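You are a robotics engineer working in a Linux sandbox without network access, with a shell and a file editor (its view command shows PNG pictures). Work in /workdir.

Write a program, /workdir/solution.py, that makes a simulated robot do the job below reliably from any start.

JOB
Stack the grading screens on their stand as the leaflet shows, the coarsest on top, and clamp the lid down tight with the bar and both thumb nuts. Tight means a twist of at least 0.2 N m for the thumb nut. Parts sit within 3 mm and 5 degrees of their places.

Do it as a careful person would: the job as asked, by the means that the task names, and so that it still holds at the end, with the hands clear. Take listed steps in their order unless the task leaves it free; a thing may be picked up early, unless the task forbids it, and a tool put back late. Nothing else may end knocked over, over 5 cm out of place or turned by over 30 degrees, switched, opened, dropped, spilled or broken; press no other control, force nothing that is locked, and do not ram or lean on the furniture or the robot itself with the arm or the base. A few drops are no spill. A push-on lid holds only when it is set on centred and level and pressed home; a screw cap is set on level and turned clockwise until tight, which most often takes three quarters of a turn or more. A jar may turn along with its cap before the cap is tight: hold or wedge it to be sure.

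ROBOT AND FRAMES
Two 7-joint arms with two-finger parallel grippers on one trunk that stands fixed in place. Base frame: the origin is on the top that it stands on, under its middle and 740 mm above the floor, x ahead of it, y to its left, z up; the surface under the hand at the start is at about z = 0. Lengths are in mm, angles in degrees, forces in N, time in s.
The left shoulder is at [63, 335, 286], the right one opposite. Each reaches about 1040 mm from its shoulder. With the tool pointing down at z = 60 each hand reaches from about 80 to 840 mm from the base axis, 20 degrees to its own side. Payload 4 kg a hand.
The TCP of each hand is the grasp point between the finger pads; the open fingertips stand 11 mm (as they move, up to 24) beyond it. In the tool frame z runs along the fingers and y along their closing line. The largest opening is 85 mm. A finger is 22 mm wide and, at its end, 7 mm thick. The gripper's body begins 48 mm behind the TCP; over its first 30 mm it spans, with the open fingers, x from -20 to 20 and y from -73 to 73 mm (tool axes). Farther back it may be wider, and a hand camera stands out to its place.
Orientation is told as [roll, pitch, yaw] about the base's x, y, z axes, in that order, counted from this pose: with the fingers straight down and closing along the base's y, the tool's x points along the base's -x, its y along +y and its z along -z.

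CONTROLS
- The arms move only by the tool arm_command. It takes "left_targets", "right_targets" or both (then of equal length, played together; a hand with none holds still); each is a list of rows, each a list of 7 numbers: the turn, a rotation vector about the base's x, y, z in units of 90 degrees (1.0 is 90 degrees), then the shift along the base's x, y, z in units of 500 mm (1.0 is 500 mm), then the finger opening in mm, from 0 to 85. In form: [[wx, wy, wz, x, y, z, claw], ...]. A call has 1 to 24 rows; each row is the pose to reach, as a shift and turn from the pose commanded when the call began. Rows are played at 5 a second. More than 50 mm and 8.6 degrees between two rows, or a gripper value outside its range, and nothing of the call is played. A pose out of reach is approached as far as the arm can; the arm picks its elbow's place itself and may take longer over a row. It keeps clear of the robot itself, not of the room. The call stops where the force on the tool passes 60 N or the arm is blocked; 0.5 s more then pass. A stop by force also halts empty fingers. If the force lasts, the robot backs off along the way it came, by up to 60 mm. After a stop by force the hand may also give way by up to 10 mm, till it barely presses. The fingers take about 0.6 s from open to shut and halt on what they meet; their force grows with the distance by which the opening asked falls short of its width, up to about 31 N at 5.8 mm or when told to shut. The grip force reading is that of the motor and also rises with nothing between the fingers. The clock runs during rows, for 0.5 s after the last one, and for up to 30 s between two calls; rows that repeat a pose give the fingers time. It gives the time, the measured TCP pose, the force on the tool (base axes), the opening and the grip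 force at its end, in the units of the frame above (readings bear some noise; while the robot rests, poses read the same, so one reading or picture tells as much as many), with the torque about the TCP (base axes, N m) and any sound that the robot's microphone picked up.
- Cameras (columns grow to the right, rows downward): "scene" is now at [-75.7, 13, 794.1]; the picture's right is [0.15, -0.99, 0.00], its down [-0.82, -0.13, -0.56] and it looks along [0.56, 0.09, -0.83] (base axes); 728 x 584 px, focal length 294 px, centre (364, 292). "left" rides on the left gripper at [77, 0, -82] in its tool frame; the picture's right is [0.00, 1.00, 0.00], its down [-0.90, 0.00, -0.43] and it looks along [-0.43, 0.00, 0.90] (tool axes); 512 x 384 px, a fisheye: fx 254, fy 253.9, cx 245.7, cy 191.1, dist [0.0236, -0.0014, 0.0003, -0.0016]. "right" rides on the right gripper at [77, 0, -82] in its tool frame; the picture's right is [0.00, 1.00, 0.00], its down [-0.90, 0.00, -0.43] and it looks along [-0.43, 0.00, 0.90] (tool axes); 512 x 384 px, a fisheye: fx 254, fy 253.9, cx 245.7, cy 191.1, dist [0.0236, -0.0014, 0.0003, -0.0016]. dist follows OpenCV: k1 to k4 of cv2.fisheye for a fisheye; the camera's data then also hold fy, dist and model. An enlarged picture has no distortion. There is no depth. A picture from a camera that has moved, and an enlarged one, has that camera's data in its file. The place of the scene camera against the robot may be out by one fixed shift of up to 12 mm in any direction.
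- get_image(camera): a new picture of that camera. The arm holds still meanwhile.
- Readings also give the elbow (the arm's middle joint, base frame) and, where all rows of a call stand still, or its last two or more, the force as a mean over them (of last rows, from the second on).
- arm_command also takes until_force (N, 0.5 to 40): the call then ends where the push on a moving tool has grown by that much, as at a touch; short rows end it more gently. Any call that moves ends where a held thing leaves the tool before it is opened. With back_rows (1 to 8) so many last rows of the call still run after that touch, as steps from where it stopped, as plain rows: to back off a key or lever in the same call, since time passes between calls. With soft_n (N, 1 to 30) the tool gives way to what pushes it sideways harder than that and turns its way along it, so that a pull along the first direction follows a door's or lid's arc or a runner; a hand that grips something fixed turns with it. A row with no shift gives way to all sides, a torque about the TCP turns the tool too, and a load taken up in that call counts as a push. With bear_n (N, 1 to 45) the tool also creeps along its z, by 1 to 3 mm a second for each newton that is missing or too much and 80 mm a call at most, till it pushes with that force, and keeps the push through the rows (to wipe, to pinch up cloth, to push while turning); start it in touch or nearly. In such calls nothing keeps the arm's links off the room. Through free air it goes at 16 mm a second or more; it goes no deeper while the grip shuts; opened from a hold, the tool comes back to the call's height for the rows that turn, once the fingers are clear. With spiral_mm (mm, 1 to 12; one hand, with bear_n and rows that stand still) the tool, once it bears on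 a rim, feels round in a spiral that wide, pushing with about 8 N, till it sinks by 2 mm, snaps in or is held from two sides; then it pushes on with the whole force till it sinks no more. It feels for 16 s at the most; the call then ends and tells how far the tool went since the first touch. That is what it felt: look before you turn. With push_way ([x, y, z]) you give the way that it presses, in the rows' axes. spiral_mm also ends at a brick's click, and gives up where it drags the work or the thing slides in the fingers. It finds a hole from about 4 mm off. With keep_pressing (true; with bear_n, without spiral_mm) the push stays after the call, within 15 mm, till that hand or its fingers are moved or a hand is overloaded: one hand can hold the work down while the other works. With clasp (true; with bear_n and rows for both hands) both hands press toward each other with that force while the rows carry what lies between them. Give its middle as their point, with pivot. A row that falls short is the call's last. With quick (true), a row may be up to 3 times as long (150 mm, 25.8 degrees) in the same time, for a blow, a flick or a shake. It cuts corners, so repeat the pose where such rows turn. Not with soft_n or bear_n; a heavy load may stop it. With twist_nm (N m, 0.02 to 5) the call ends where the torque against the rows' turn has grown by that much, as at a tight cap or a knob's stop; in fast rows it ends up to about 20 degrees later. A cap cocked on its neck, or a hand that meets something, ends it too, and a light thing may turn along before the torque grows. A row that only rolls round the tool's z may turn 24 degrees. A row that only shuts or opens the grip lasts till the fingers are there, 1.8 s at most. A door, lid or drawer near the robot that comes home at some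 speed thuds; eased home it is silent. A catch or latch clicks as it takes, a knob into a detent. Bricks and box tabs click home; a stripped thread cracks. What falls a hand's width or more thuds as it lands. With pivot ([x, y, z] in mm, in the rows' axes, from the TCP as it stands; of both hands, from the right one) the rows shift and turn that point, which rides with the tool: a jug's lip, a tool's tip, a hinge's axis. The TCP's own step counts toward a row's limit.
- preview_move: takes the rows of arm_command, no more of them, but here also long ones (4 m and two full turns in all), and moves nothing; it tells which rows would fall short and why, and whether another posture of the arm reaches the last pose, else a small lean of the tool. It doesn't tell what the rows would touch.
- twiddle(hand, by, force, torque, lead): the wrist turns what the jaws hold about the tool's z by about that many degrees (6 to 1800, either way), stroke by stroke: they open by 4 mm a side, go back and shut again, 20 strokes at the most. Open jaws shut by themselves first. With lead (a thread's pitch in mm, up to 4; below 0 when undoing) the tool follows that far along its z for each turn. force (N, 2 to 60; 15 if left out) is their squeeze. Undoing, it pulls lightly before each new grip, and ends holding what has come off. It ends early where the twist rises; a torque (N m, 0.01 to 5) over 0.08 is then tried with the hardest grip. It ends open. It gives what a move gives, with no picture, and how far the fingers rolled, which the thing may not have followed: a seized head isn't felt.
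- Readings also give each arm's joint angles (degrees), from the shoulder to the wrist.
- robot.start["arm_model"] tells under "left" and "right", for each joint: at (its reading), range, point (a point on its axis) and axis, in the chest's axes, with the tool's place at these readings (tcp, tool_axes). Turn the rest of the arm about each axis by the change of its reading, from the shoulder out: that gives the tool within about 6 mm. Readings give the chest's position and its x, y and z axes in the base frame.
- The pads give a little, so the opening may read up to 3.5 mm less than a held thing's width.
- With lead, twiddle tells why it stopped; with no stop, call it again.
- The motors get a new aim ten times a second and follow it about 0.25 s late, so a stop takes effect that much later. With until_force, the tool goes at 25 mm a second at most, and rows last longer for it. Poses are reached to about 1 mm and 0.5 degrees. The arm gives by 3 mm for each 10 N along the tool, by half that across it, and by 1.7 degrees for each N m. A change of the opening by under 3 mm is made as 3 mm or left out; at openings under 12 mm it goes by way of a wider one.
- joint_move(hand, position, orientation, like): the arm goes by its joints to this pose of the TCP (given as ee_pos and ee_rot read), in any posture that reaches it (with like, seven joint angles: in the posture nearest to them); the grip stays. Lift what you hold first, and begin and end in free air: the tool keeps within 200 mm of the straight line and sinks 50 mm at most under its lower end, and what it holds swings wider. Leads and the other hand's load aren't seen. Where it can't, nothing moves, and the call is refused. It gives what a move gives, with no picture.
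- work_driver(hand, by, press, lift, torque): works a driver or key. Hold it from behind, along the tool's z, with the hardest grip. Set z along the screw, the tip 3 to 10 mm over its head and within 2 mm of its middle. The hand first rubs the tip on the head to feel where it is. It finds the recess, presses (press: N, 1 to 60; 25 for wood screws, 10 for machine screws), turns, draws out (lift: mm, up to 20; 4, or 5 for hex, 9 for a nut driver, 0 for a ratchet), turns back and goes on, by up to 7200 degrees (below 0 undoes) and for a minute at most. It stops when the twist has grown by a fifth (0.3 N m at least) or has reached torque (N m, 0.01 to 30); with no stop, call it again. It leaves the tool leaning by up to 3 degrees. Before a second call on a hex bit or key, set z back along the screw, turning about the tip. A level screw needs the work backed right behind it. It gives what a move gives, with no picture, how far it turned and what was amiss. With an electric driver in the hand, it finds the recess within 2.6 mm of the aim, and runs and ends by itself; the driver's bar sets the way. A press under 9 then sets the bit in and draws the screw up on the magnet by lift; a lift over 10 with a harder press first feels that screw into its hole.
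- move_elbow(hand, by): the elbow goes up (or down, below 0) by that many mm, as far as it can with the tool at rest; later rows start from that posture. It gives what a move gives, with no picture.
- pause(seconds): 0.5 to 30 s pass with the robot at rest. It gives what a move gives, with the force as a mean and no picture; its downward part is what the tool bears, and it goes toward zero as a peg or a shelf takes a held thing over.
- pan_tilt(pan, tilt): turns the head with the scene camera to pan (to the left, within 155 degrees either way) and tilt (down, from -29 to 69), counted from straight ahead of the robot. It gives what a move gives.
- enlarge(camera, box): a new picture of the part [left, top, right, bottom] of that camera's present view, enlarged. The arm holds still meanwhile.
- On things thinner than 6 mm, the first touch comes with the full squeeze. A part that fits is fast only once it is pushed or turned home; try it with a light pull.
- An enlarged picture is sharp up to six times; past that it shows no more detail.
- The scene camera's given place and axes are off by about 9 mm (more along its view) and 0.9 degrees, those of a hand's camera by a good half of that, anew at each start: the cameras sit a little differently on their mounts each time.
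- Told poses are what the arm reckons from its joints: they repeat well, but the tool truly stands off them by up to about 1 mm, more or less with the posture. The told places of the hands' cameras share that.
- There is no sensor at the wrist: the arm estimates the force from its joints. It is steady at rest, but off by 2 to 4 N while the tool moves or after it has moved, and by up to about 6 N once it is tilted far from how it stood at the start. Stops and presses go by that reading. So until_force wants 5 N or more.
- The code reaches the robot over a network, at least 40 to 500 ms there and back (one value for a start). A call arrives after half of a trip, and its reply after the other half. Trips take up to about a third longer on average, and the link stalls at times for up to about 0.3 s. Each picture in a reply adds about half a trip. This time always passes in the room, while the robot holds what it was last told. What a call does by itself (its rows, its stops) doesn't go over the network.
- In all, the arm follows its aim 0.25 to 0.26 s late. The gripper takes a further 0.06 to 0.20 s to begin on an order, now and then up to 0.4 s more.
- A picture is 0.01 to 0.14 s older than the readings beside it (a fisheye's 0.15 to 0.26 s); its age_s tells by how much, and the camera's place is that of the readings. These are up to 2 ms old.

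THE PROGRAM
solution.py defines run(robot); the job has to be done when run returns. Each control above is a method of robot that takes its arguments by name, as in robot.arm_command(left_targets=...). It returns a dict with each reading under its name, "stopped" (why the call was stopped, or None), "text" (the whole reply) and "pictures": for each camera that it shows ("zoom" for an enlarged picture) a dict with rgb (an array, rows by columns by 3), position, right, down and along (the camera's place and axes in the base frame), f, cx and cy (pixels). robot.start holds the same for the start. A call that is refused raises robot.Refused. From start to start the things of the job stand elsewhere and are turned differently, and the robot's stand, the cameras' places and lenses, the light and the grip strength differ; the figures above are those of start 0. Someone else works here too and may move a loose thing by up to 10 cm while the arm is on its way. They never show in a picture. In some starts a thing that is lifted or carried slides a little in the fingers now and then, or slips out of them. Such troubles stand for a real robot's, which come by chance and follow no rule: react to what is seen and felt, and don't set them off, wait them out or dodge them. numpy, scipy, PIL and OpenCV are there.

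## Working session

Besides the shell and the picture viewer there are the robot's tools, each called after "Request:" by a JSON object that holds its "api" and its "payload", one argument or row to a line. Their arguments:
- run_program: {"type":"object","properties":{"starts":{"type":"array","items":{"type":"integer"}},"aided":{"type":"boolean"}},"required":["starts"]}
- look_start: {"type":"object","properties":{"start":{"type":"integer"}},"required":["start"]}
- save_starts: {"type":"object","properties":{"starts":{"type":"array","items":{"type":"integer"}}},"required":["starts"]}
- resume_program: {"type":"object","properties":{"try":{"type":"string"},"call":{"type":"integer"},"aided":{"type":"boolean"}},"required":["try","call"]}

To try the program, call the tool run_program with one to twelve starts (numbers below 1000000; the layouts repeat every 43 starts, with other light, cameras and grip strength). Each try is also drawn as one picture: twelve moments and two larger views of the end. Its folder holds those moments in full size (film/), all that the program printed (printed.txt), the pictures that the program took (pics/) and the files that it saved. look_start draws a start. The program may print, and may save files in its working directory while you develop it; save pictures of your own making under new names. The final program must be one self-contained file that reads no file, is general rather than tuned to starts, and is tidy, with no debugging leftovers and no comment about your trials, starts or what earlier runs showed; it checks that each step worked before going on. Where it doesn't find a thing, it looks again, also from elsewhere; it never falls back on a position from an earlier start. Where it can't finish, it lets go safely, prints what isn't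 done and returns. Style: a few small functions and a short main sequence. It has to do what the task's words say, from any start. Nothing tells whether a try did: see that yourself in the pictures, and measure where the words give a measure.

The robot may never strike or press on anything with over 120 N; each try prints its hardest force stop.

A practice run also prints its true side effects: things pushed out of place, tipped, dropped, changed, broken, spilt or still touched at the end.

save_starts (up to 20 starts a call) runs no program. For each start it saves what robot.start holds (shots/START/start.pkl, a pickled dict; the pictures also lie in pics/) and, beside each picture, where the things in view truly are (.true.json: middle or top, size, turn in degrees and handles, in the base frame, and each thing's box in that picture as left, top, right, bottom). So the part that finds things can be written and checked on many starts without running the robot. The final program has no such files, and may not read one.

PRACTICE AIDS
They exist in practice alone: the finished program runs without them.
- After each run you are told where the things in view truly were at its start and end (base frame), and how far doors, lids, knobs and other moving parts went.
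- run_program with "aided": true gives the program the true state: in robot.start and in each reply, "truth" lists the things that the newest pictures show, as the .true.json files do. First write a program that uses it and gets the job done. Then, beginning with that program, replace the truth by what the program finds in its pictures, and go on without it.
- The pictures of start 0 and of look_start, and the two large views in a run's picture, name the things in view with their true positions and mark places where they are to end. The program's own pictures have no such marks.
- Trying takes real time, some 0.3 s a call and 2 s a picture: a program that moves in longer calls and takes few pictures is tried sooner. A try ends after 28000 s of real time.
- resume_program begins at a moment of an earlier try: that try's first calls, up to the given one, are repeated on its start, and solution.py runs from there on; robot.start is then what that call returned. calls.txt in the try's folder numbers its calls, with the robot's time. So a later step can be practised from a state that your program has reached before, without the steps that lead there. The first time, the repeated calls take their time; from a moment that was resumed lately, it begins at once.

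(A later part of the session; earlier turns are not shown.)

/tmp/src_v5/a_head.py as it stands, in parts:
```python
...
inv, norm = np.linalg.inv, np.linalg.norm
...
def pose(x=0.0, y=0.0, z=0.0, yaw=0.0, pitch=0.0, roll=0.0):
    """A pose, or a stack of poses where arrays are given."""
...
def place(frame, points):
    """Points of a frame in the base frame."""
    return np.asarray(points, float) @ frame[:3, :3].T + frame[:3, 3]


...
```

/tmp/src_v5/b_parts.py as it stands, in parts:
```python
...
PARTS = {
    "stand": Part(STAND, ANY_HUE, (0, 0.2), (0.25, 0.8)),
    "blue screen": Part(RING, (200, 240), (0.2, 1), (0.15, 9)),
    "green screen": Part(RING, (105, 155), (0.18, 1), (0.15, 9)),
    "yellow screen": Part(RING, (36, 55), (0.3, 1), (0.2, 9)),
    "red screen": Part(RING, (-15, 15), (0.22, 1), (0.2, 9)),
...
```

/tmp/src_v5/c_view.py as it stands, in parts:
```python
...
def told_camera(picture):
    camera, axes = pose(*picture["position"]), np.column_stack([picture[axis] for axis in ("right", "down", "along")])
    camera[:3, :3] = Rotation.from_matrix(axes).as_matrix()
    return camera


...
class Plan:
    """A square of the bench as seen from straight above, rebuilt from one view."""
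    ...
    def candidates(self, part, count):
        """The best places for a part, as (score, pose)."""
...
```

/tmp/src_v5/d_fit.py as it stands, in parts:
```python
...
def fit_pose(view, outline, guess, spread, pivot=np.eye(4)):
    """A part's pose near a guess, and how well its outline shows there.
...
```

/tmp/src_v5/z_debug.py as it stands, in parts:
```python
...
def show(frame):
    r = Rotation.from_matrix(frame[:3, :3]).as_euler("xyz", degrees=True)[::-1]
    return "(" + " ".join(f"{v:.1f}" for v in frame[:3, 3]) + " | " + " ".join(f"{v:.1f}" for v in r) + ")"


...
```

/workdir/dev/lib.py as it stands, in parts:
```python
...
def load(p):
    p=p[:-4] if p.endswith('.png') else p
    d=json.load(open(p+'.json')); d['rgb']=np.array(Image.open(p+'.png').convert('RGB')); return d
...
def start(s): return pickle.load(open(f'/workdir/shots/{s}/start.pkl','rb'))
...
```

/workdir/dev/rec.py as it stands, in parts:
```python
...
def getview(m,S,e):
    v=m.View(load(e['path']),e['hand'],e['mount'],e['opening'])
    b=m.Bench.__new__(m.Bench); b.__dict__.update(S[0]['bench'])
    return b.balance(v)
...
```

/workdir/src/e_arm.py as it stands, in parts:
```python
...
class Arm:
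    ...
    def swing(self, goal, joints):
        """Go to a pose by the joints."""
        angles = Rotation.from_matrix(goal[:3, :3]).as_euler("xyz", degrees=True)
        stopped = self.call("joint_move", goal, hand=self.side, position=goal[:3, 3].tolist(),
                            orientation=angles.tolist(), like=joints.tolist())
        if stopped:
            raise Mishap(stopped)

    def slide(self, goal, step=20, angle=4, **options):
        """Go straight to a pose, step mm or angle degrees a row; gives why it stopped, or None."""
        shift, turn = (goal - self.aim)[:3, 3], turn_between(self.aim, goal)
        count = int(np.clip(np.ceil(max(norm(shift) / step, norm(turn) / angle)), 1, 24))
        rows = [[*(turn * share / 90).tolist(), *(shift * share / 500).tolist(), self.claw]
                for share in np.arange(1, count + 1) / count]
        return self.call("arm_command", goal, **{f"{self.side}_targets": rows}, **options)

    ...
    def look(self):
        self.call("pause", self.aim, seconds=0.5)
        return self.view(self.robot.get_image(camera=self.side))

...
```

Request:
{"api": "run_program", "payload": {
  "starts": [26],
  "aided": true
}}

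```text
start 26: the program ran to its end; ended at 1127 s after 377 calls; force stops 0; side effects: none; picture: runs/034_start26/film.png
truly, at the start (base frame, mm): catch pan middle [454.0, -127.0, 16.0], turned -84.0 degrees; blue grading screen middle [148.0, 163.0, 16.0], turned 1.0 degrees; green grading screen middle [323.0, -282.0, 16.0], turned -118.0 degrees; yellow grading screen middle [658.0, 174.0, 16.0], turned -19.0 degrees; red grading screen middle [177.0, -23.0, 16.0], turned 85.0 degrees; screen lid middle [261.0, 378.0, 12.0], turned -113.0 degrees; clamp bar middle [492.0, 148.0, 7.0], turned 76.0 degrees; thumb nut middle [479.0, 292.0, 7.0], turned -168.0 degrees; thumb nut middle [487.0, -305.0, 7.0], turned -69.0 degrees; grading leaflet middle [642.0, -184.0, 133.0], turned -89.0 degrees
truly, at the end (base frame, mm): catch pan middle [329.0, 40.0, 32.0], turned -90.0 degrees; blue grading screen middle [329.0, 40.0, 58.0], turned -90.0 degrees; green grading screen middle [329.0, 40.0, 84.0], turned -90.0 degrees; yellow grading screen middle [329.0, 40.0, 110.0], turned -90.0 degrees; red grading screen middle [329.0, 40.0, 136.0], turned -90.0 degrees; screen lid middle [346.0, 41.0, 158.0], turned -173.0 degrees; clamp bar middle [345.0, 39.0, 177.0], turned 90.0 degrees; thumb nut middle [346.0, -34.0, 191.0], turned 140.0 degrees; thumb nut middle [346.0, 114.0, 191.0], turned 115.0 degrees; grading leaflet middle [642.0, -184.0, 133.0], turned -89.0 degrees
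```

```bash
cd /workdir/runs/033_start26; sed -n 240,420p calls.txt | awk '{printf "%s %s %s; ", $1,$2,$4}' | sed 's/arm_command/ac/g; s/joint_move/jm/g; s/get_image/IMG/g; s/pause/p/g' | fold -w 200; echo; python - <<'E'
import json,glob,numpy as np
for f in sorted(glob.glob('pics/*.json')):
    n=int(f.split('/')[1][:3])
    if n>=245:
        d=json.load(open(f)); print(f[5:-5], np.round(d['position'],1), np.round(d['along'],2), end=' | ')
E
cat /workdir/mont.py
```

```text
240 485.9 ac; 241 487.1 ac; 242 490.0 jm; 243 493.0 jm; 244 494.1 p; 245 494.2 IMG; 246 496.0 ac; 247 499.8 ac; 248 501.4 ac; 249 502.9 ac; 250 504.5 ac; 251 505.7 ac; 252 506.6 jm; 253 507.7 p; 254 5
07.8 IMG; 255 510.3 jm; 256 511.4 p; 257 511.5 IMG; 258 513.2 ac; 259 517.1 ac; 260 518.5 ac; 261 520.5 ac; 262 522.6 jm; 263 523.9 jm; 264 525.0 p; 265 525.1 IMG; 266 526.1 ac; 267 527.6 ac; 268 528.
7 p; 269 528.8 IMG; 270 529.8 ac; 271 532.4 ac; 272 596.1 twiddle; 273 597.3 ac; 274 598.5 ac; 275 607.0 jm; 276 608.1 p; 277 608.3 IMG; 278 611.2 ac; 279 675.1 twiddle; 280 676.3 ac; 281 677.8 ac; 28
2 686.3 jm; 283 687.4 p; 284 687.5 IMG; 285 690.6 ac; 286 721.9 twiddle; 287 723.1 ac; 288 724.4 ac; 289 730.3 jm; 290 731.4 p; 291 731.5 IMG; 292 734.7 ac; 293 736.3 ac; 294 743.4 ac; 295 744.6 ac; 2
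96 745.8 ac; 297 746.9 ac; 298 748.4 jm; 299 749.5 p; 300 749.6 IMG; 301 751.8 ac; 302 754.4 jm; 303 766.2 jm; 304 767.4 p; 305 767.5 IMG; 306 769.3 ac; 307 773.1 ac; 308 775.5 ac; 309 777.1 ac; 310 7
78.4 ac; 311 780.9 jm; 312 785.7 jm; 313 786.8 p; 314 786.9 IMG; 315 788.7 ac; 316 792.6 ac; 317 794.0 ac; 318 796.0 ac; 319 798.2 jm; 320 803.5 jm; 321 804.8 jm; 322 805.9 p; 323 806.0 IMG; 324 806.9
 ac; 325 808.5 ac; 326 809.6 p; 327 809.7 IMG; 328 810.6 ac; 329 813.2 ac; 330 814.3 ac; 331 815.6 jm; 332 821.0 jm; 333 824.2 ac; 334 826.9 ac; 335 828.1 ac; 336 829.5 ac; 337 830.9 ac; 338 833.7 jm;
 339 836.1 jm; 340 837.2 p; 341 837.3 IMG; 342 839.3 ac; 343 843.3 ac; 344 844.8 ac; 345 846.8 ac; 346 848.8 jm; 347 850.4 jm; 348 860.6 jm; 349 862.5 jm; 350 864.6 jm; 351 867.9 ac; 352 870.1 ac; 353
 871.5 ac; 354 872.9 ac; 355 874.0 ac; 356 881.1 jm; 357 882.2 p; 358 882.3 IMG; 359 884.2 ac; 360 888.0 ac; 361 889.4 ac; 362 891.4 ac; 363 901.1 jm; 364 902.4 jm; 365 903.5 p; 366 903.6 IMG; 367 904
.5 ac; 368 906.0 ac; 369 907.1 p; 370 907.3 IMG; 371 908.2 ac; 372 910.0 ac; 373 910.8 ac; 374 911.7 jm; 375 912.9 p; 376 913.0 IMG; 377 913.9 ac; 378 916.6 ac; 379 917.6 ac; 380 918.9 jm; 381 928.5 j
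m; 382 931.0 jm; 383 934.3 ac; 384 936.5 ac; 385 938.0 ac; 386 939.4 ac; 387 940.9 ac; 388 943.3 jm; 389 944.4 p; 390 944.5 IMG; 391 946.5 ac; 392 962.0 jm; 393 963.1 p; 394 963.2 IMG; 395 964.7 ac; 3
96 968.5 ac; 397 971.0 ac; 398 972.6 ac; 399 974.3 ac; 400 976.7 jm; 401 977.8 p; 402 977.9 IMG; 403 979.9 ac; 404 983.8 ac; 405 985.0 ac; 406 987.0 ac; 407 988.6 jm; 408 990.1 jm; 409 1002.2 jm; 410 
1003.9 jm; 411 1005.8 jm; 412 1009.1 ac; 413 1011.3 ac; 414 1012.7 ac; 415 1014.1 ac; 416 1015.2 ac; 417 1021.6 jm; 418 1022.7 p; 419 1022.8 IMG; 420 1024.6 ac; 
245_left [510.7 223.2 187.7] [-0.09 -0.42 -0.9 ] | 253_left [347.4 117.7 333.3] [-0.   -0.43 -0.9 ] | 258_left [347.5 118.5 312.6] [ 0.   -0.44 -0.9 ] | 265_left [347.4 118.1 338.1] [ 0.   -0.43 -0.9 ] | 270_right [ 412.8 -279.5  187.7] [ 0.41 -0.12 -0.9 ] | 283_left [532.9 346.8 187. ] [-0.31 -0.31 -0.9 ] | 292_left [535.6 346.8 188.1] [-0.3 -0.3 -0.9] | 295_left [587.3 274.3 187.7] [-0.3 -0.3 -0.9] | 304_left [423.9 114.3 332.9] [-0.43 -0.   -0.9 ] | 308_left [424.3 114.5 314.8] [-0.43  0.   -0.9 ] | 317_left [424.5 114.3 351.1] [-0.43  0.   -0.9 ] | 325_left [424.4 114.5 352. ] [-0.43  0.   -0.9 ] | 333_left [424.7 114.2 352. ] [-0.43  0.   -0.9 ] | 342_right [ 425.7 -286.5  187.3] [ 0.42 -0.12 -0.9 ] | 348_right [ 531.7 -355.3  218.1] [-0.2   0.17 -0.96] | 357_right [ 420.8 -387.   187.6] [ 0.3   0.31 -0.9 ] | 366_right [422.5 -33.  333.1] [-0.43  0.   -0.9 ] | 371_right [422.8 -32.8 312.9] [-0.43  0.   -0.9 ] | 385_right [ 484.2 -344.1  216.5] [ 0.04 -0.07 -1.  ] | 404_right [ 366.2 -162.5  187.9] [ 0.37 -0.22 -0.9 ] | 413_right [422.3 -32.5 333.6] [-0.43 -0.   -0.9 ] | 417_right [422.4 -32.5 311.6] [-0.43 -0.   -0.9 ] | 423_right [422.2 -32.6 311.9] [-0.43 -0.   -0.9 ] | 437_right [ 414.6 -183.9  206.8] [-0.07  0.04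 -1.  ] | 442_right [ 389.  -260.5  204.4] [ 0.21  0.37 -0.9 ] | 450_right [ 401.6 -198.1  217.2] [-0.04 -0.06 -1.  ] | 468_right [ 325.  -123.5  186.9] [ 0.38 -0.22 -0.9 ] | 476_right [422.3 -32.9 333.9] [-0.43 -0.   -0.9 ] | 480_right [422.2 -32.3 311.9] [-0.43 -0.   -0.9 ] | 486_right [422.1 -32.3 311.8] [-0.43 -0.   -0.9 ] | 494_right [422.5 -33.  311.4] [-0.43  0.   -0.9 ] | 502_right [422.2 -32.7 311.3] [-0.43  0.   -0.9 ] | 517_right [ 371.6 -146.9  207.3] [-0.07  0.04 -1.  ] | 521_right [ 347.5 -221.9  204. ] [ 0.22  0.37 -0.9 ] | 529_right [ 396.2 -179.5  217.3] [-0.04 -0.07 -1.  ] | 532_right [ 403.8 -281.4  140.7] [-0.    0.82 -0.57] | 546_right [ 384.4 -231.   187.7] [ 0.21  0.37 -0.9 ] | 550_right [ 494.5 -194.6  205.4] [-0.37  0.22 -0.9 ] | 558_right [ 504.  -175.2  188.4] [-0.37  0.21 -0.9 ] | 566_right [422.  -32.7 333.6] [-0.43 -0.   -0.9 ] | 570_right [422.1 -32.7 316.1] [-0.43 -0.   -0.9 ] | 585_right [ 468.6 -249.2  136.2] [-0.21  0.8  -0.57] | 588_right [ 438.6 -153.8  218.1] [-0.   -0.08 -1.  ] | 606_right [ 325.5 -122.3  187.2] [ 0.37 -0.22 -0.9 ] | 614_right [422.9 -32.3 333.1] [-0.43 -0.   -0.9 ] | 618_right [422.7 -32.4 311.5] [-0.43 -0.   -0.9 ] | 624_right [422.6 -32.3 311.2] [-0.43 -0.   -0.9 ] | 631_right [422.8 -32.4 311.4] [-0.43 -0.   -0.9 ] | 639_right [422.3 -33.  311.6] [-0.43  0.   -0.9 ] | 646_right [421.8 -32.6 311.7] [-0.43  0.   -0.9 ] | 662_right [ 318.2 -115.8  187.3] [ 0.37 -0.22 -0.9 ] | 671_right [422.2 -33.3 333.4] [-0.43  0.   -0.9 ] | 675_right [422.4 -33.2 311.5] [-0.43  0.   -0.9 ] | 681_right [422.6 -32.9 311.5] [-0.43  0.   -0.9 ] | 688_right [421.8 -32.8 311.7] [-0.43  0.   -0.9 ] | 695_right [422.4 -33.  311.8] [-0.43  0.   -0.9 ] | 703_right [422.3 -32.3 311.9] [-0.43 -0.   -0.9 ] | 719_right [ 320.4 -113.9  187.1]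 [ 0.37 -0.22 -0.9 ] | 724_right [424.8 -84.2 204.8] [-0.21 -0.37 -0.9 ] | 733_right [442.5 -93.7 187.5] [-0.21 -0.38 -0.9 ] | 741_right [422.2 -33.2 333.6] [-0.43  0.   -0.9 ] | 745_right [422.1 -32.4 311.4] [-0.43  0.   -0.9 ] | import sys
from PIL import Image
def mont(files,out,cols=2,scale=1.0,crop=None):
    ims=[Image.open(f).convert('RGB') for f in files]
    if crop: ims=[i.crop(crop) for i in ims]
    ims=[i.resize((int(i.width*scale),int(i.height*scale)),Image.LANCZOS) for i in ims]
    w=max(i.width for i in ims);h=max(i.height for i in ims)
    rows=(len(ims)+cols-1)//cols
    M=Image.new('RGB',(w*cols,h*rows))
    for k,i in enumerate(ims): M.paste(i,((k%cols)*w,(k//cols)*h))
    M.save(out)
if __name__=='__main__':
    mont(sys.argv[4:],sys.argv[1],int(sys.argv[2]),float(sys.argv[3]))
```

```bash
cd /workdir/runs/034_start26; grep -n "STEP 7" -A70 log.txt | cut -c1-170; grep calibrated log.txt
```

```text
63:[216 t436] STEP 7 nut
64-[216 t436] take nut right True -2.20 (487.3 -300.4 25.4 | -15.0 0.0 0.0) (345.2 115.1 208.9 | -179.9 0.0 -0.1)
65-[220 t453] inspect nut True (487.3 -303.8 -0.7 | 0.0 -0.0 -0.0) 0.94 0.97 False
66-[223 t460] gripped 27.70 (-0.2 0.5 0.1 | -0.0 0.0 -0.1)
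67-[229 t481] hold (0.0 -0.3 0.3 | -0.0 0.0 -0.0) 0.99
68-[233 t484] hold (0.0 -0.0 0.0 | 0.0 0.0 -0.0) 0.97
69-[235 t488] down (-0.2 -0.4 8.1 | 0.1 -0.0 0.0) 0.10 [-0.3  1.   2.6]
70-[236 t550] twiddle None 860.00 (345.2 115.1 213.4 | 39.8 0.3 -0.4) [  82.7   39.5   46.6   77.6  -28.2   75.2 -175.6]
71-[241 t561] check nut True (0.0 -0.2 4.9 | -0.0 0.0 0.0) 0.84
72-[243 t626] twiddle None 860.00 (345.4 115.0 209.8 | 39.6 -0.3 0.6) [  82.    38.7   45.4   79.1  -28.4   73.3 -175.4]
73-[248 t637] check nut True (0.0 -0.1 1.3 | -0.0 0.0 0.0) 0.84
74-[250 t682] twiddle the twist at the wrist rose to the torque asked for 436.00 (345.6 115.0 208.6 | 153.4 0.0 -0.1) [ 63.9  34.2  11.7  77.8  -7.1  68.6 -78.3]
75-[255 t688] check nut True (0.0 -0.0 0.8 | -0.0 0.0 -0.0) 0.84
76-[258 t699] nip (344.8 115.9 209.3 | 121.1 -0.3 -0.2)
77-[260 t701] STEP 8 nut
78-[260 t701] take nut left True -1.60 (476.0 295.4 25.4 | -135.0 0.0 0.0) (346.2 -34.1 209.9 | 179.9 -0.0 -0.0)
79-[266 t712] inspect nut True (479.5 291.9 0.5 | 0.0 0.0 -0.0) 0.91 0.99 False
80-[269 t719] gripped 27.20 (0.2 -0.1 0.4 | -0.2 0.1 -0.1)
81-[275 t730] hold (0.0 0.0 -0.7 | 0.0 0.0 0.0) 0.97
82-[279 t733] hold (0.0 0.0 0.1 | 0.0 0.0 0.0) 0.99
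83-[281 t737] down (0.3 -0.3 8.0 | 0.1 0.1 -0.2) -0.00 [1.  0.8 0.5]
84-[282 t799] twiddle None 900.00 (346.5 -34.4 215.8 | 0.1 -0.5 0.7) [ 23.6  33.3 -45.9  89.4  25.9  68.6 105.3]
85-[287 t812] check nut True (0.0 -0.1 4.5 | 0.0 0.0 0.0) 0.82
86-[289 t877] twiddle None 900.00 (346.3 -34.2 211.9 | -0.4 0.1 0.7) [ 23.2  34.  -46.6  89.5  26.1  68.5 105.6]
87-[294 t890] check nut True (-0.0 -0.1 0.8 | -0.0 -0.0 0.0) 0.73
88-[296 t924] twiddle the twist at the wrist rose to the torque asked for 350.00 (346.6 -34.2 209.6 | 51.2 -0.2 0.3) [ 30.   30.4 -33.6  90.2  18.   65.3  61. ]
89-[301 t934] check nut True (-0.0 -0.0 0.1 | -0.0 0.0 0.0) 0.79
90-[304 t945] nip (346.2 -34.1 210.3 | 120.3 0.0 -0.1)
91-[306 t948] STEP 8 nut
92-[312 t959] check nut True (0.0 -0.1 0.5 | 0.0 0.0 0.0) 0.82
93-[314 t974] twiddle the twist at the wrist rose to the torque asked for 1.00 (345.3 115.1 209.5 | 174.3 0.1 -0.3) [ 57.5  33.9   0.6  77.7  -0.4  68.  -62.5]
94-[319 t979] check nut True (0.0 -0.1 0.5 | -0.0 0.0 0.0) 0.82
95-[322 t991] nip (345.2 114.9 208.9 | 120.3 -0.1 -0.1)
96-[324 t994] STEP 8 nut
97-[329 t1004] check nut True (0.0 0.0 0.3 | 0.0 0.0 -0.0) 0.85
98-[331 t1019] twiddle the twist at the wrist rose to the torque asked for 2.00 (346.3 -34.1 210.4 | 170.0 -0.1 -0.1) [ 48.7  26.2  -4.4  91.2   2.2  62.8 -43.6]
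99-[336 t1024] check nut True (0.0 -0.0 0.1 | -0.0 0.0 0.0) 0.83
100-[339 t1035] nip (346.3 -34.1 210.3 | 120.4 -0.2 -0.1)
101-[341 t1038] STEP 8 nut
102-[346 t1048] check nut True (0.0 -0.1 -0.2 | 0.0 0.0 0.0) 0.82
103-[348 t1063] twiddle the twist at the wrist rose to the torque asked for 2.00 (345.9 114.9 209.7 | 175.2 0.0 -0.2) [ 57.4  34.    0.6  77.5  -0.4  68.3 -61.6]
104-[353 t1068] check nut True (0.0 -0.1 0.8 | -0.0 0.0 0.0) 0.88
105-[356 t1078] nip (345.2 114.9 209.8 | 120.0 -0.2 -0.1)
106-[358 t1081] STEP 8 nut
107-[363 t1091] check nut True (0.0 -0.0 0.0 | -0.0 0.0 0.0) 0.78
108-[365 t1106] twiddle the twist at the wrist rose to the torque asked for 2.00 (346.1 -33.9 210.1 | 178.2 0.2 -0.2) [ 50.   26.   -2.7  91.3   1.6  62.7 -51.3]
109-[370 t1111] check nut True (0.0 -0.0 0.5 | 0.0 0.0 0.0) 0.78
110-[373 t1122] nip (346.6 -34.6 210.0 | 120.4 0.1 -0.1)
[19 t56] calibrated left 6 (-2.6 1.5 -10.7 | 0.8 -0.0 -0.5) (346.2 40.0 0.5 | 179.9 -0.0 -0.0) 0.96
[41 t115] calibrated right 6 (-3.5 1.7 -3.5 | 0.3 0.2 -0.2) (345.3 41.6 -0.7 | -179.9 0.0 -0.1) 0.97
```

```bash
cd /workdir/runs/033_start26; grep get_image calls.txt | awk '{print $1}' > /tmp/a; ls pics/*.png | grep -v 000_ | sed 's/pics.//' > /tmp/b; wc -l /tmp/a /tmp/b; paste /tmp/a /tmp/b | sed -n 38,100p | tr '\t\n' ': '; cd pics; python /workdir/mont.py /tmp/m1.png 4 0.7 270_right.png 283_left.png 292_left.png 295_left.png 342_right.png 348_right.png 357_right.png 366_right.png 371_right.png 385_right.png 404_right.png 413_right.png
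```

```text
 100 /tmp/a
 100 /tmp/b
 200 total
204:238_right.png 210:245_left.png 218:253_left.png 222:258_left.png 229:265_left.png 233:270_right.png 245:283_left.png 254:292_left.png 257:295_left.png 265:304_left.png 269:308_left.png 277:317_left.png 284:325_left.png 291:333_left.png 300:342_right.png 305:348_right.png 314:357_right.png 323:366_right.png 327:371_right.png 341:385_right.png 358:404_right.png 366:413_right.png 370:417_right.png 376:423_right.png 390:437_right.png 394:442_right.png 402:450_right.png 419:468_right.png 427:476_right.png 431:480_right.png 437:486_right.png 444:494_right.png 452:502_right.png 466:517_right.png 470:521_right.png 478:529_right.png 481:532_right.png 494:546_right.png 498:550_right.png 506:558_right.png 514:566_right.png 518:570_right.png 532:585_right.png 535:588_right.png 552:606_right.png 560:614_right.png 564:618_right.png 570:624_right.png 577:631_right.png 584:639_right.png 591:646_right.png 607:662_right.png 615:671_right.png 619:675_right.png 625:681_right.png 632:688_right.png 639:695_right.png 646:703_right.png 662:719_right.png 667:724_right.png 675:733_right.png 683:741_right.png 687:745_right.png 
```

View /tmp/m1.png

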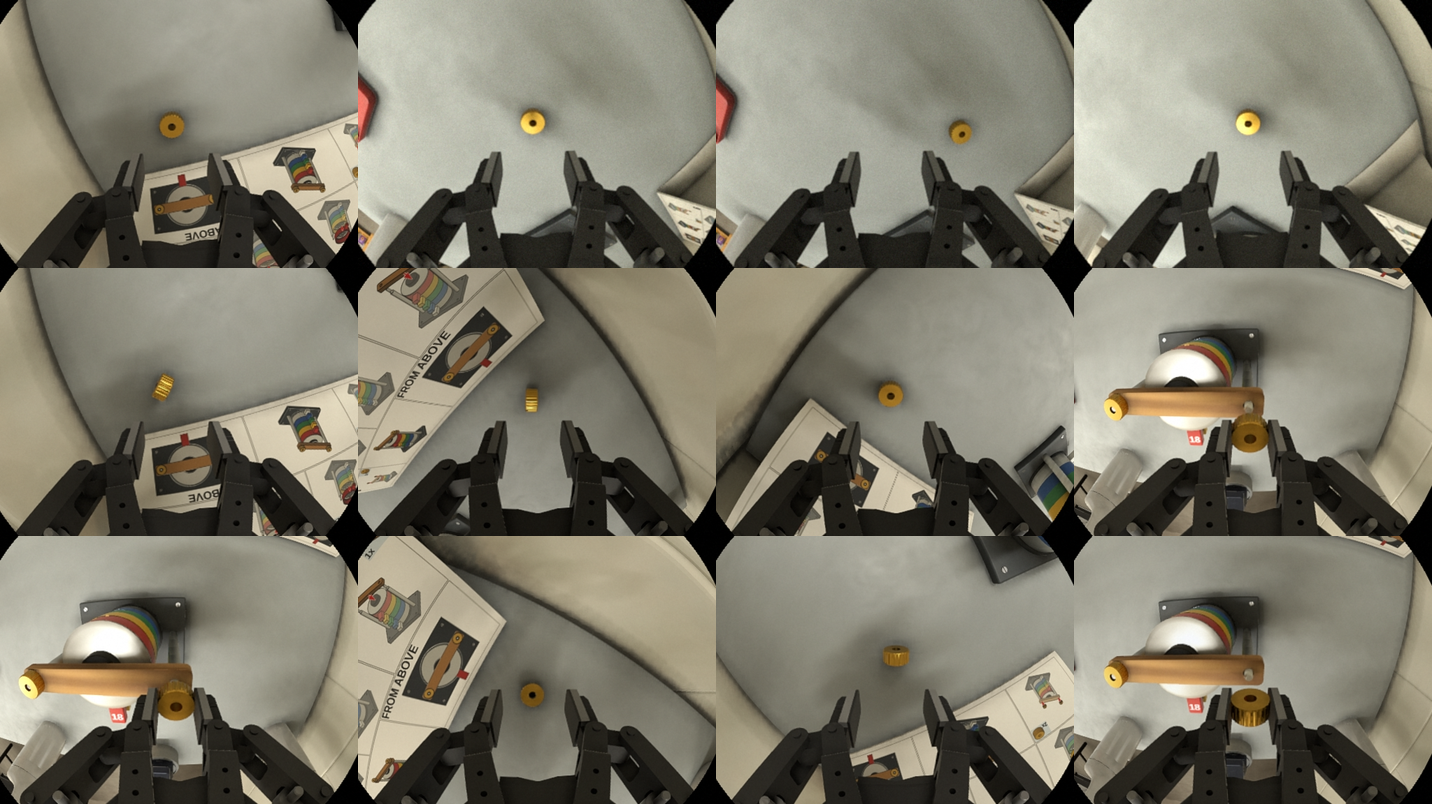

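```bash
cd /workdir/runs/033_start26/pics; python - <<'E'
import sys; sys.path.insert(0,'/workdir')
from mont import mont
from PIL import Image, ImageDraw
import glob
fs=[f for f in sorted(glob.glob('*_right.png')) if int(f[:3])>=342]
W,H=200,200
M=Image.new('RGB',(W*8,H*((len(fs)+7)//8)))
for k,f in enumerate(fs):
    i=Image.open(f).convert('RGB').crop((150,100,350,300)); ImageDraw.Draw(i).text((2,2),f[:3],fill=(255,0,0)); M.paste(i,((k%8)*W,(k//8)*H))
M.save('/tmp/m2.png')
E
```

```text
(no output)
```

View /tmp/m2.png

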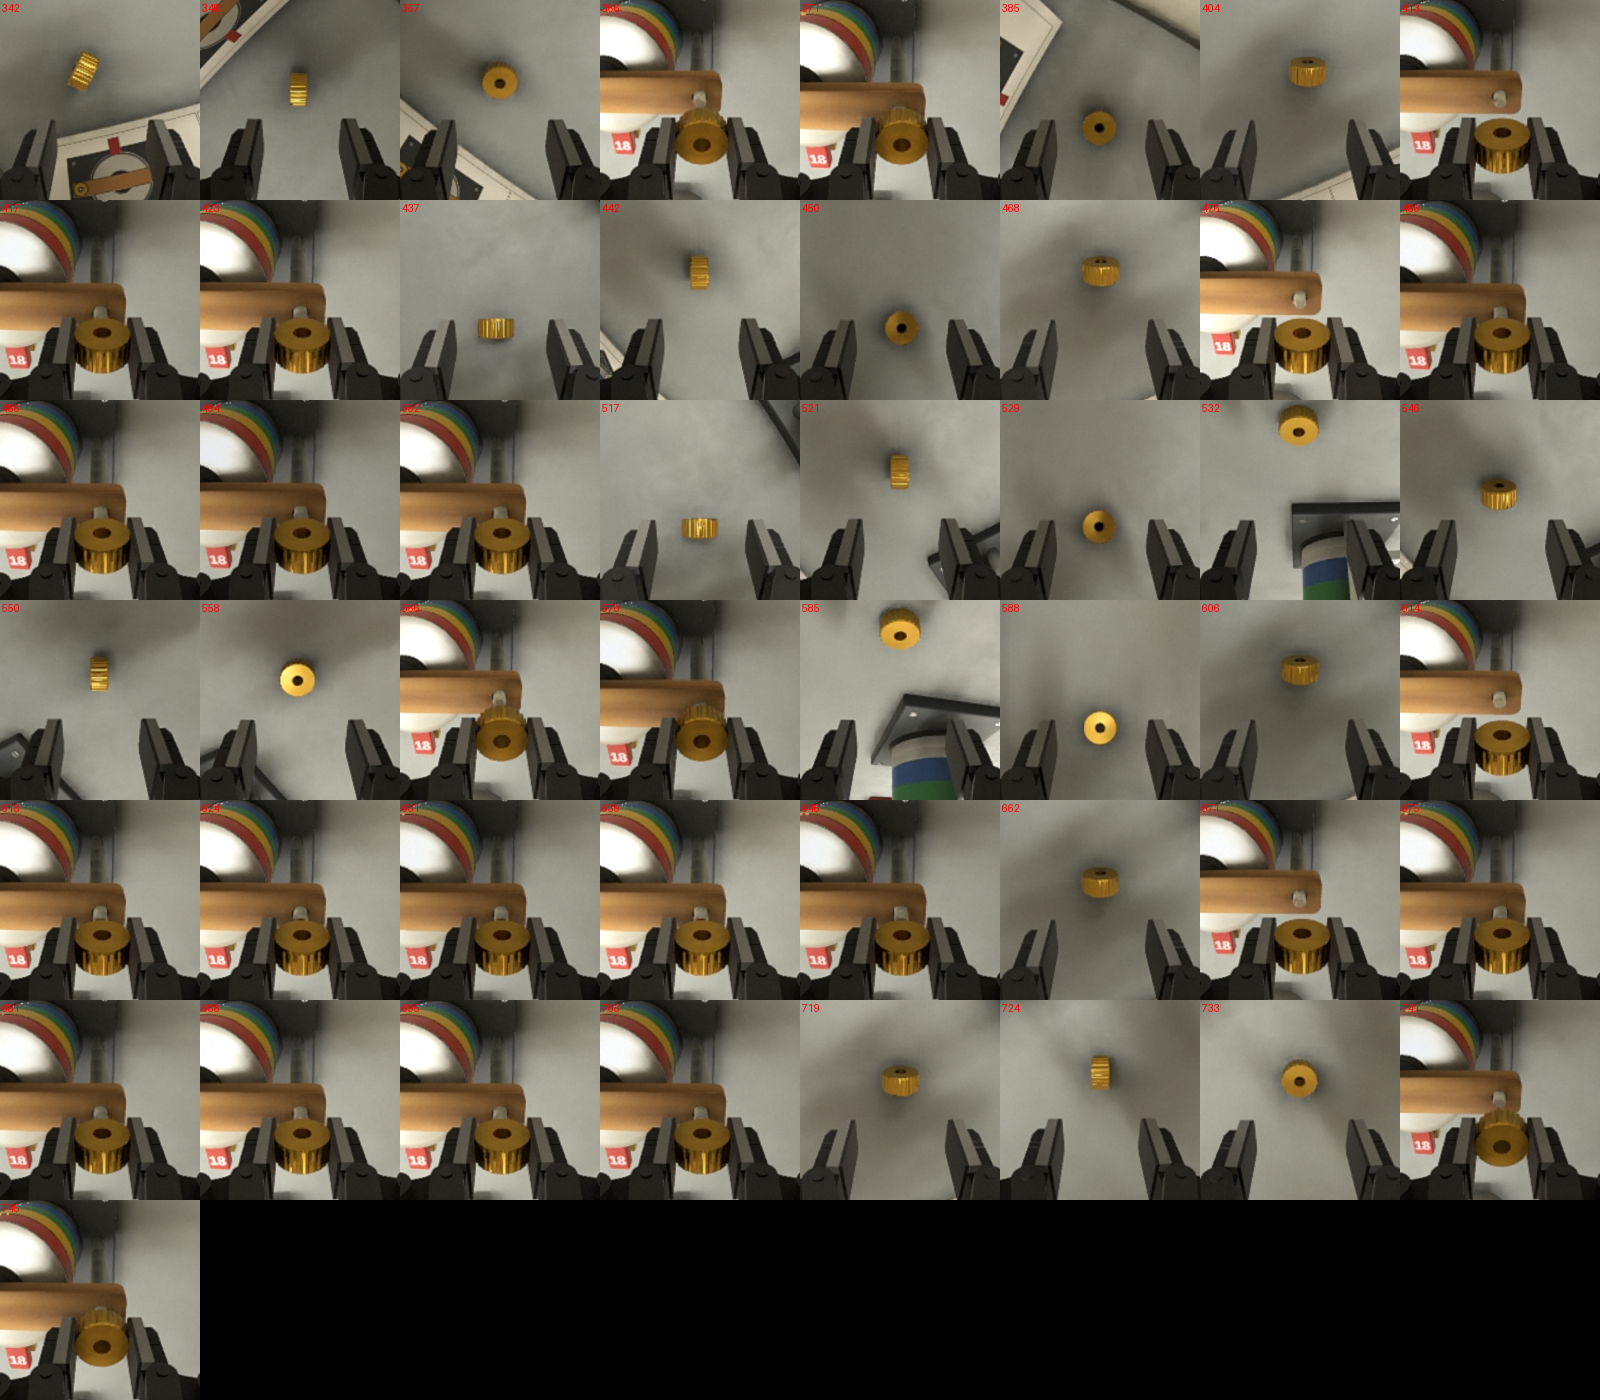

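```bash
cd /workdir; cat dev/rec.py; cat dev/nuts.py; cat dev/slips.py; grep -l TOPPLED runs/*/log.txt; cat runs/033_start26/pics/404_right.json
```

```text
from lib import *
import re
def views(m,run):
    """call no -> (side, View, reply-before, truth) for each hand picture of a run"""
    d=f'/workdir/runs/{run}'
    R=pickle.load(open(d+'/record.pkl','rb')); S=pickle.load(open(d+'/states.pkl','rb'))
    pics=[p for p in sorted(glob.glob(d+'/pics/*.png')) if not os.path.basename(p).startswith('000')]
    mounts=dict(zip(('left','right'),[a['mount'] for a in S[0]['arms']]))
    out={}; k=0; last=None
    for n,name,kw,r in R:
        if name=='get_image':
            side=kw['camera']
            if side!='scene':
                hand=m.pose(*last[side+'_ee_pos'],*last[side+'_ee_rot'][::-1])
                out[n]=dict(side=side,path=pics[k],hand=hand,mount=mounts[side],opening=last[side+'_gripper_width'],truth=r.get('truth') or last.get('truth'))
            k+=1
        else: last=r
    return R,S,out
def getview(m,S,e):
    v=m.View(load(e['path']),e['hand'],e['mount'],e['opening'])
    b=m.Bench.__new__(m.Bench); b.__dict__.update(S[0]['bench'])
    return b.balance(v)
def loglines(run):
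    for l in open(f'/workdir/runs/{run}/log.txt'):
        g=re.match(r'\[(\d+) t\d+\] (.*)',l)
        if g: yield int(g[1]),g[2]
import sys; sys.path.insert(0,'/workdir/dev')
from rec import *
for run in sys.argv[1:]:
    R=pickle.load(open(f'/workdir/runs/{run}/record.pkl','rb'))
    print(run); last=None
    for n,name,kw,r in R:
        if name=='twiddle':
            if last: print()
            print('   ',n,kw['by'],kw['torque'],'rolled',r.get('fingers rolled'),'strokes',r.get('strokes'),'stop',bool(r['stopped']), 'yaw',r[kw['hand']+'_ee_rot'][2],'tq',r[kw['hand']+'_torque'][2],end=' -> '); last=n
        if name=='get_image' and last:
            print([(round(t['centre'][1]),t['centre'][2],t['yaw']) for t in r['truth'] if 'nut' in t['name'] and t['centre'][2]>100]); last=None
    print()
import glob,pickle,numpy as np,sys
for d in sorted(glob.glob(f'/workdir/runs/{sys.argv[1]}*')):
    try: R=pickle.load(open(d+'/record.pkl','rb'))
    except: continue
    L=[l for l in open(d+'/log.txt') if 'slipped' in l]
    for l in L:
        n=int(l[1:].split()[0]); r=[x for x in R if x[0]==n][0]; name=l.split('the ')[1].split(' slipped')[0].split()[0]
        side='left' if 'left' in (r[2].get('hand') or '') else None
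        pre=[x for x in R if x[0]<n and 'left_ee_pos' in x[3]][-1]
        mv={s:np.subtract(r[3][s+'_ee_pos'],pre[3][s+'_ee_pos']) for s in('left','right')}; s=max(mv,key=lambda s:np.linalg.norm(mv[s]))
        def T(x): 
            c=[t for t in x[3].get('truth',[]) if name in t['name'] and 'hopper' not in t['name']]
            return min(c,key=lambda t:np.linalg.norm(np.subtract(t['centre'],r[3][s+'_ee_pos']))) if c else None
        a=T(pre); b=[T(x) for x in R if n<x[0]<=n+8 and T(x)]
        print(d.split('/')[-1],n,name,r[1],'rose',mv[s].round(),'->',b and a and (np.subtract(b[-1]['centre'],a['centre']),b[-1]['tilt'],round(b[-1]['yaw']-a['yaw'])))
runs/019_start12/log.txt
runs/020_start12/log.txt
runs/030_start17/log.txt
{"position": [366.2, -162.5, 187.9], "right": [0.5034, 0.864, -0.0026], "down": [0.7808, -0.4536, 0.4296], "along": [0.37, -0.2183, -0.9031], "f": 254.0, "cx": 245.7, "cy": 191.1, "fy": 253.9, "dist": [0.0236, -0.0014, 0.0003, -0.0016], "model": "fisheye", "age_s": 0.194}
```

```bash
cd /workdir; cat dev/lib.py; cat > dev/rim.py <<'E'
import sys; sys.path.insert(0,'/workdir/dev')
from rec import *
import importlib, solution as m
S=pickle.load(open('/workdir/runs/034_start26/states.pkl','rb')); st=pickle.load(open('/workdir/runs/034_start26/start.pkl','rb'))
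def view26(n):
    pic=load(f'/workdir/runs/033_start26/pics/{n}_right.png')
    told=m.inv(m.pose(*st['right_ee_pos'],*st['right_ee_rot'][::-1]))@m.told_camera(st['pictures']['right'])
    hand=m.told_camera(pic)@m.inv(told)
    return getview(m,S,dict(path=f'/workdir/runs/033_start26/pics/{n}_right.png',hand=hand,mount=S[0]['arms'][1]['mount'],opening=45))
def judge(v,around):
    plan=m.Plan(v,m.pose(*around[:2]),220,2); out=[]
    for shape in (m.NUT,m.NUT_ON_RIM):
        c=[(s,w) for s,w in plan.candidates(m.PARTS['nut']._replace(shape=shape),4) if m.norm(w[:2,3]-around[:2])<40] or [(0,m.pose(*around[:2]))]
        s,w=c[0]; w2,sup=m.fit_pose(v,shape.outline,w,(2,2,0,3*(len(shape.turns)<3),0,0))
        out.append(f'{s:.2f} sup {sup:.2f} {m.show(w2)}')
    return out
if __name__=='__main__':
  for n,k in ((270,'flat'),(342,'rim'),(348,'rim'),(357,'flat'),(385,'flat'),(404,'RIM'),(437,'rim'),(442,'rim'),(450,'flat'),(468,'RIM'),(517,'rim'),(521,'rim'),(529,'flat'),(532,'flat'),(546,'RIM'),(550,'rim'),(558,'flat'),(585,'flat'),(588,'flat'),(606,'RIM'),(662,'RIM'),(719,'RIM'),(724,'rim'),(733,'flat')):
    v=view26(n); around=m.place(v.hand,(0,0,-100))
    print(n,k,*judge(v,around),sep=' | ')
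E
python dev/rim.py
```

```text
import glob, json, pickle, os, sys
import numpy as np
from PIL import Image
np.set_printoptions(suppress=True,precision=2,linewidth=200)
def source(): return ''.join(open(f).read() for f in sorted(glob.glob('/workdir/src/*.py')))
def module():
    import types
    m=types.ModuleType('sol'); open('/tmp/sol.py','w').write(source()); exec(compile(source(),'/tmp/sol.py','exec'),m.__dict__); return m
def load(p):
    p=p[:-4] if p.endswith('.png') else p
    d=json.load(open(p+'.json')); d['rgb']=np.array(Image.open(p+'.png').convert('RGB')); return d
NAMES={'catch pan':'pan','blue grading screen':'blue screen','green grading screen':'green screen','yellow grading screen':'yellow screen','red grading screen':'red screen','screen lid':'lid','clamp bar':'bar','thumb nut':'nut','grading leaflet':'leaflet'}
def truth(s):
    T={}
    for c in ('scene','left','right'):
        for t in json.load(open(f'/workdir/shots/{s}/pics/000_{c}.true.json'))['things']: T[t['name'],tuple(t['centre'])]=t
    return conv(T.values())
def conv(ts):
    out=[]
    for t in ts:
        if t['name'] not in NAMES: continue
        n=NAMES[t['name']]; x,y,_=t['centre']; a=t['yaw']
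        if n=='pan' or 'screen' in n:
            a-=90; x-=17.5*np.cos(np.radians(a)); y-=17.5*np.sin(np.radians(a))
        out.append((n,x,y,a))
    return out
def start(s): return pickle.load(open(f'/workdir/shots/{s}/start.pkl','rb'))
def handview(m,p,mount=np.eye(4),opening=85):
    d=load(p); v=m.View(d,mount)
    # hand from told camera
    c=np.eye(4); a=np.arctan2(0.4294,0.9031)
    c[:3,:3]=np.array([[0,1,0],[np.cos(a),0,np.sin(a)],[np.sin(a),0,-np.cos(a)]]).T; c[:3,3]=(-78.3,0,81.7)
    v.hand=v.told@np.linalg.inv(c); v.opening=opening; return v
def draw(v,edges,scale=2,box=None):
    import cv2
    im=cv2.resize(v.picture['rgb'],None,fx=scale,fy=scale,interpolation=cv2.INTER_CUBIC)
    for e in edges:
        for (x,y),s in zip(v.project(e[:,:3]),v.sees(e[:,:3])):
            if abs(x)<2000 and abs(y)<2000: cv2.circle(im,(int(((x+.5)*scale-.5)*8),int(((y+.5)*scale-.5)*8)),9,(0,255,0) if s else (255,0,255),-1,cv2.LINE_AA,3)
    if box is not None: im=im[box[1]*scale:box[3]*scale,box[0]*scale:box[2]*scale]
    return im
def sheet(ims,cols,out='/tmp/m.png'):
    h=max(i.shape[0] for i in ims); w=max(i.shape[1] for i in ims); M=np.zeros((h*((len(ims)+cols-1)//cols),w*cols,3),np.uint8)
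    for k,i in enumerate(ims): M[k//cols*h:k//cols*h+i.shape[0],k%cols*w:k%cols*w+i.shape[1]]=i
    Image.fromarray(M).save(out)
270 | flat | 0.93 sup 0.93 (486.4 -303.5 0.0 | 0.0 -0.0 -0.0) | 0.58 sup 0.39 (484.4 -305.1 0.0 | 2.0 -0.0 0.0)
342 | rim | 0.47 sup 0.68 (485.8 -318.0 -0.0 | 0.0 0.0 0.0) | 0.83 sup 0.78 (488.5 -317.8 -0.0 | 138.1 -0.0 0.0)
348 | rim | 0.31 sup 0.56 (492.3 -315.4 -0.0 | 0.0 -0.0 -0.0) | 0.78 sup 0.92 (489.3 -316.8 -0.0 | 135.9 0.0 -0.0)
357 | flat | 0.91 sup 0.99 (475.3 -330.8 0.0 | 0.0 0.0 -0.0) | 0.53 sup 0.44 (473.9 -331.0 -0.0 | 2.5 0.0 -0.0)
385 | flat | 0.00 sup 0.14 (496.2 -365.2 0.0 | -0.0 -0.0 -0.0) | 0.00 sup 0.17 (497.4 -361.7 -0.0 | 0.0 0.0 -0.0)
404 | RIM | 0.87 sup 0.56 (428.6 -193.1 0.0 | 0.0 0.0 0.0) | 0.84 sup 0.70 (427.6 -192.2 -0.0 | 59.3 0.0 0.0)
437 | rim | 0.47 sup 0.41 (424.3 -193.7 -0.0 | -0.0 -0.0 -0.0) | 0.84 sup 0.82 (426.5 -193.4 -0.0 | 60.2 0.0 -0.0)
442 | rim | 0.41 sup 0.52 (429.2 -198.8 0.0 | -0.0 0.0 0.0) | 0.76 sup 0.89 (427.5 -194.0 0.0 | 59.9 -0.0 -0.0)
450 | flat | 0.00 sup 0.09 (390.7 -218.1 -0.0 | -0.0 0.0 -0.0) | 0.00 sup 0.08 (389.3 -216.0 -0.0 | 1.3 -0.0 -0.0)
468 | RIM | 0.85 sup 0.51 (386.1 -156.5 -0.0 | 0.0 0.0 0.0) | 0.84 sup 0.78 (384.3 -157.4 -0.0 | 59.7 0.0 0.0)
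517 | rim | 0.00 sup 0.05 (350.8 -133.7 0.0 | -0.0 0.0 -0.0) | 0.87 sup 0.84 (384.9 -154.9 -0.0 | 60.1 0.0 -0.0)
521 | rim | 0.39 sup 0.51 (388.9 -157.8 0.0 | 0.0 0.0 -0.0) | 0.74 sup 0.95 (386.4 -155.4 -0.0 | 60.3 -0.0 0.0)
529 | flat | 0.95 sup 0.86 (403.8 -166.3 -0.0 | -0.0 -0.0 -0.0) | 0.00 sup 0.08 (384.5 -199.6 -0.0 | -0.2 0.0 -0.0)
532 | flat | 0.00 sup 0.04 (402.6 -122.6 0.0 | -0.0 -0.0 -0.0) | 0.00 sup 0.05 (403.7 -124.7 -0.0 | 0.0 0.0 0.0)
546 | RIM | 0.74 sup 0.55 (428.9 -155.5 0.0 | -0.0 -0.0 0.0) | 0.84 sup 0.83 (428.1 -156.2 -0.0 | 148.7 0.0 0.0)
550 | rim | 0.26 sup 0.59 (427.7 -159.3 0.0 | -0.0 -0.0 -0.0) | 0.63 sup 0.88 (428.1 -155.6 -0.0 | 150.5 -0.0 0.0)
558 | flat | 0.96 sup 1.00 (439.0 -136.6 0.0 | 0.0 0.0 0.0) | 0.56 sup 0.38 (440.1 -141.9 0.0 | 161.7 -0.0 -0.0)
585 | flat | 0.00 sup 0.05 (428.5 -96.7 -0.0 | 0.0 0.0 -0.0) | 0.00 sup 0.12 (424.4 -95.1 0.0 | 0.5 -0.0 -0.0)
588 | flat | 0.00 sup 0.10 (438.6 -178.0 0.0 | 0.0 -0.0 -0.0) | 0.00 sup 0.10 (438.9 -177.6 -0.0 | -1.2 0.0 -0.0)
606 | RIM | 0.86 sup 0.53 (384.7 -154.5 -0.0 | -0.0 0.0 0.0) | 0.84 sup 0.69 (383.4 -156.3 -0.0 | 60.2 -0.0 0.0)
662 | RIM | 0.88 sup 0.64 (387.2 -152.6 -0.0 | 0.0 0.0 0.0) | 0.87 sup 0.70 (385.2 -154.0 -0.0 | 59.7 0.0 -0.0)
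719 | RIM | 0.84 sup 0.55 (388.1 -150.0 -0.0 | 0.0 0.0 0.0) | 0.84 sup 0.60 (386.5 -151.2 -0.0 | 60.4 0.0 0.0)
724 | rim | 0.46 sup 0.57 (389.8 -154.5 -0.0 | 0.0 0.0 0.0) | 0.80 sup 0.96 (387.0 -151.1 -0.0 | 61.2 0.0 -0.0)
733 | flat | 0.95 sup 0.99 (404.9 -160.7 -0.0 | -0.0 -0.0 -0.0) | 0.62 sup 0.46 (404.5 -159.5 -0.0 | 111.4 0.0 -0.0)
```

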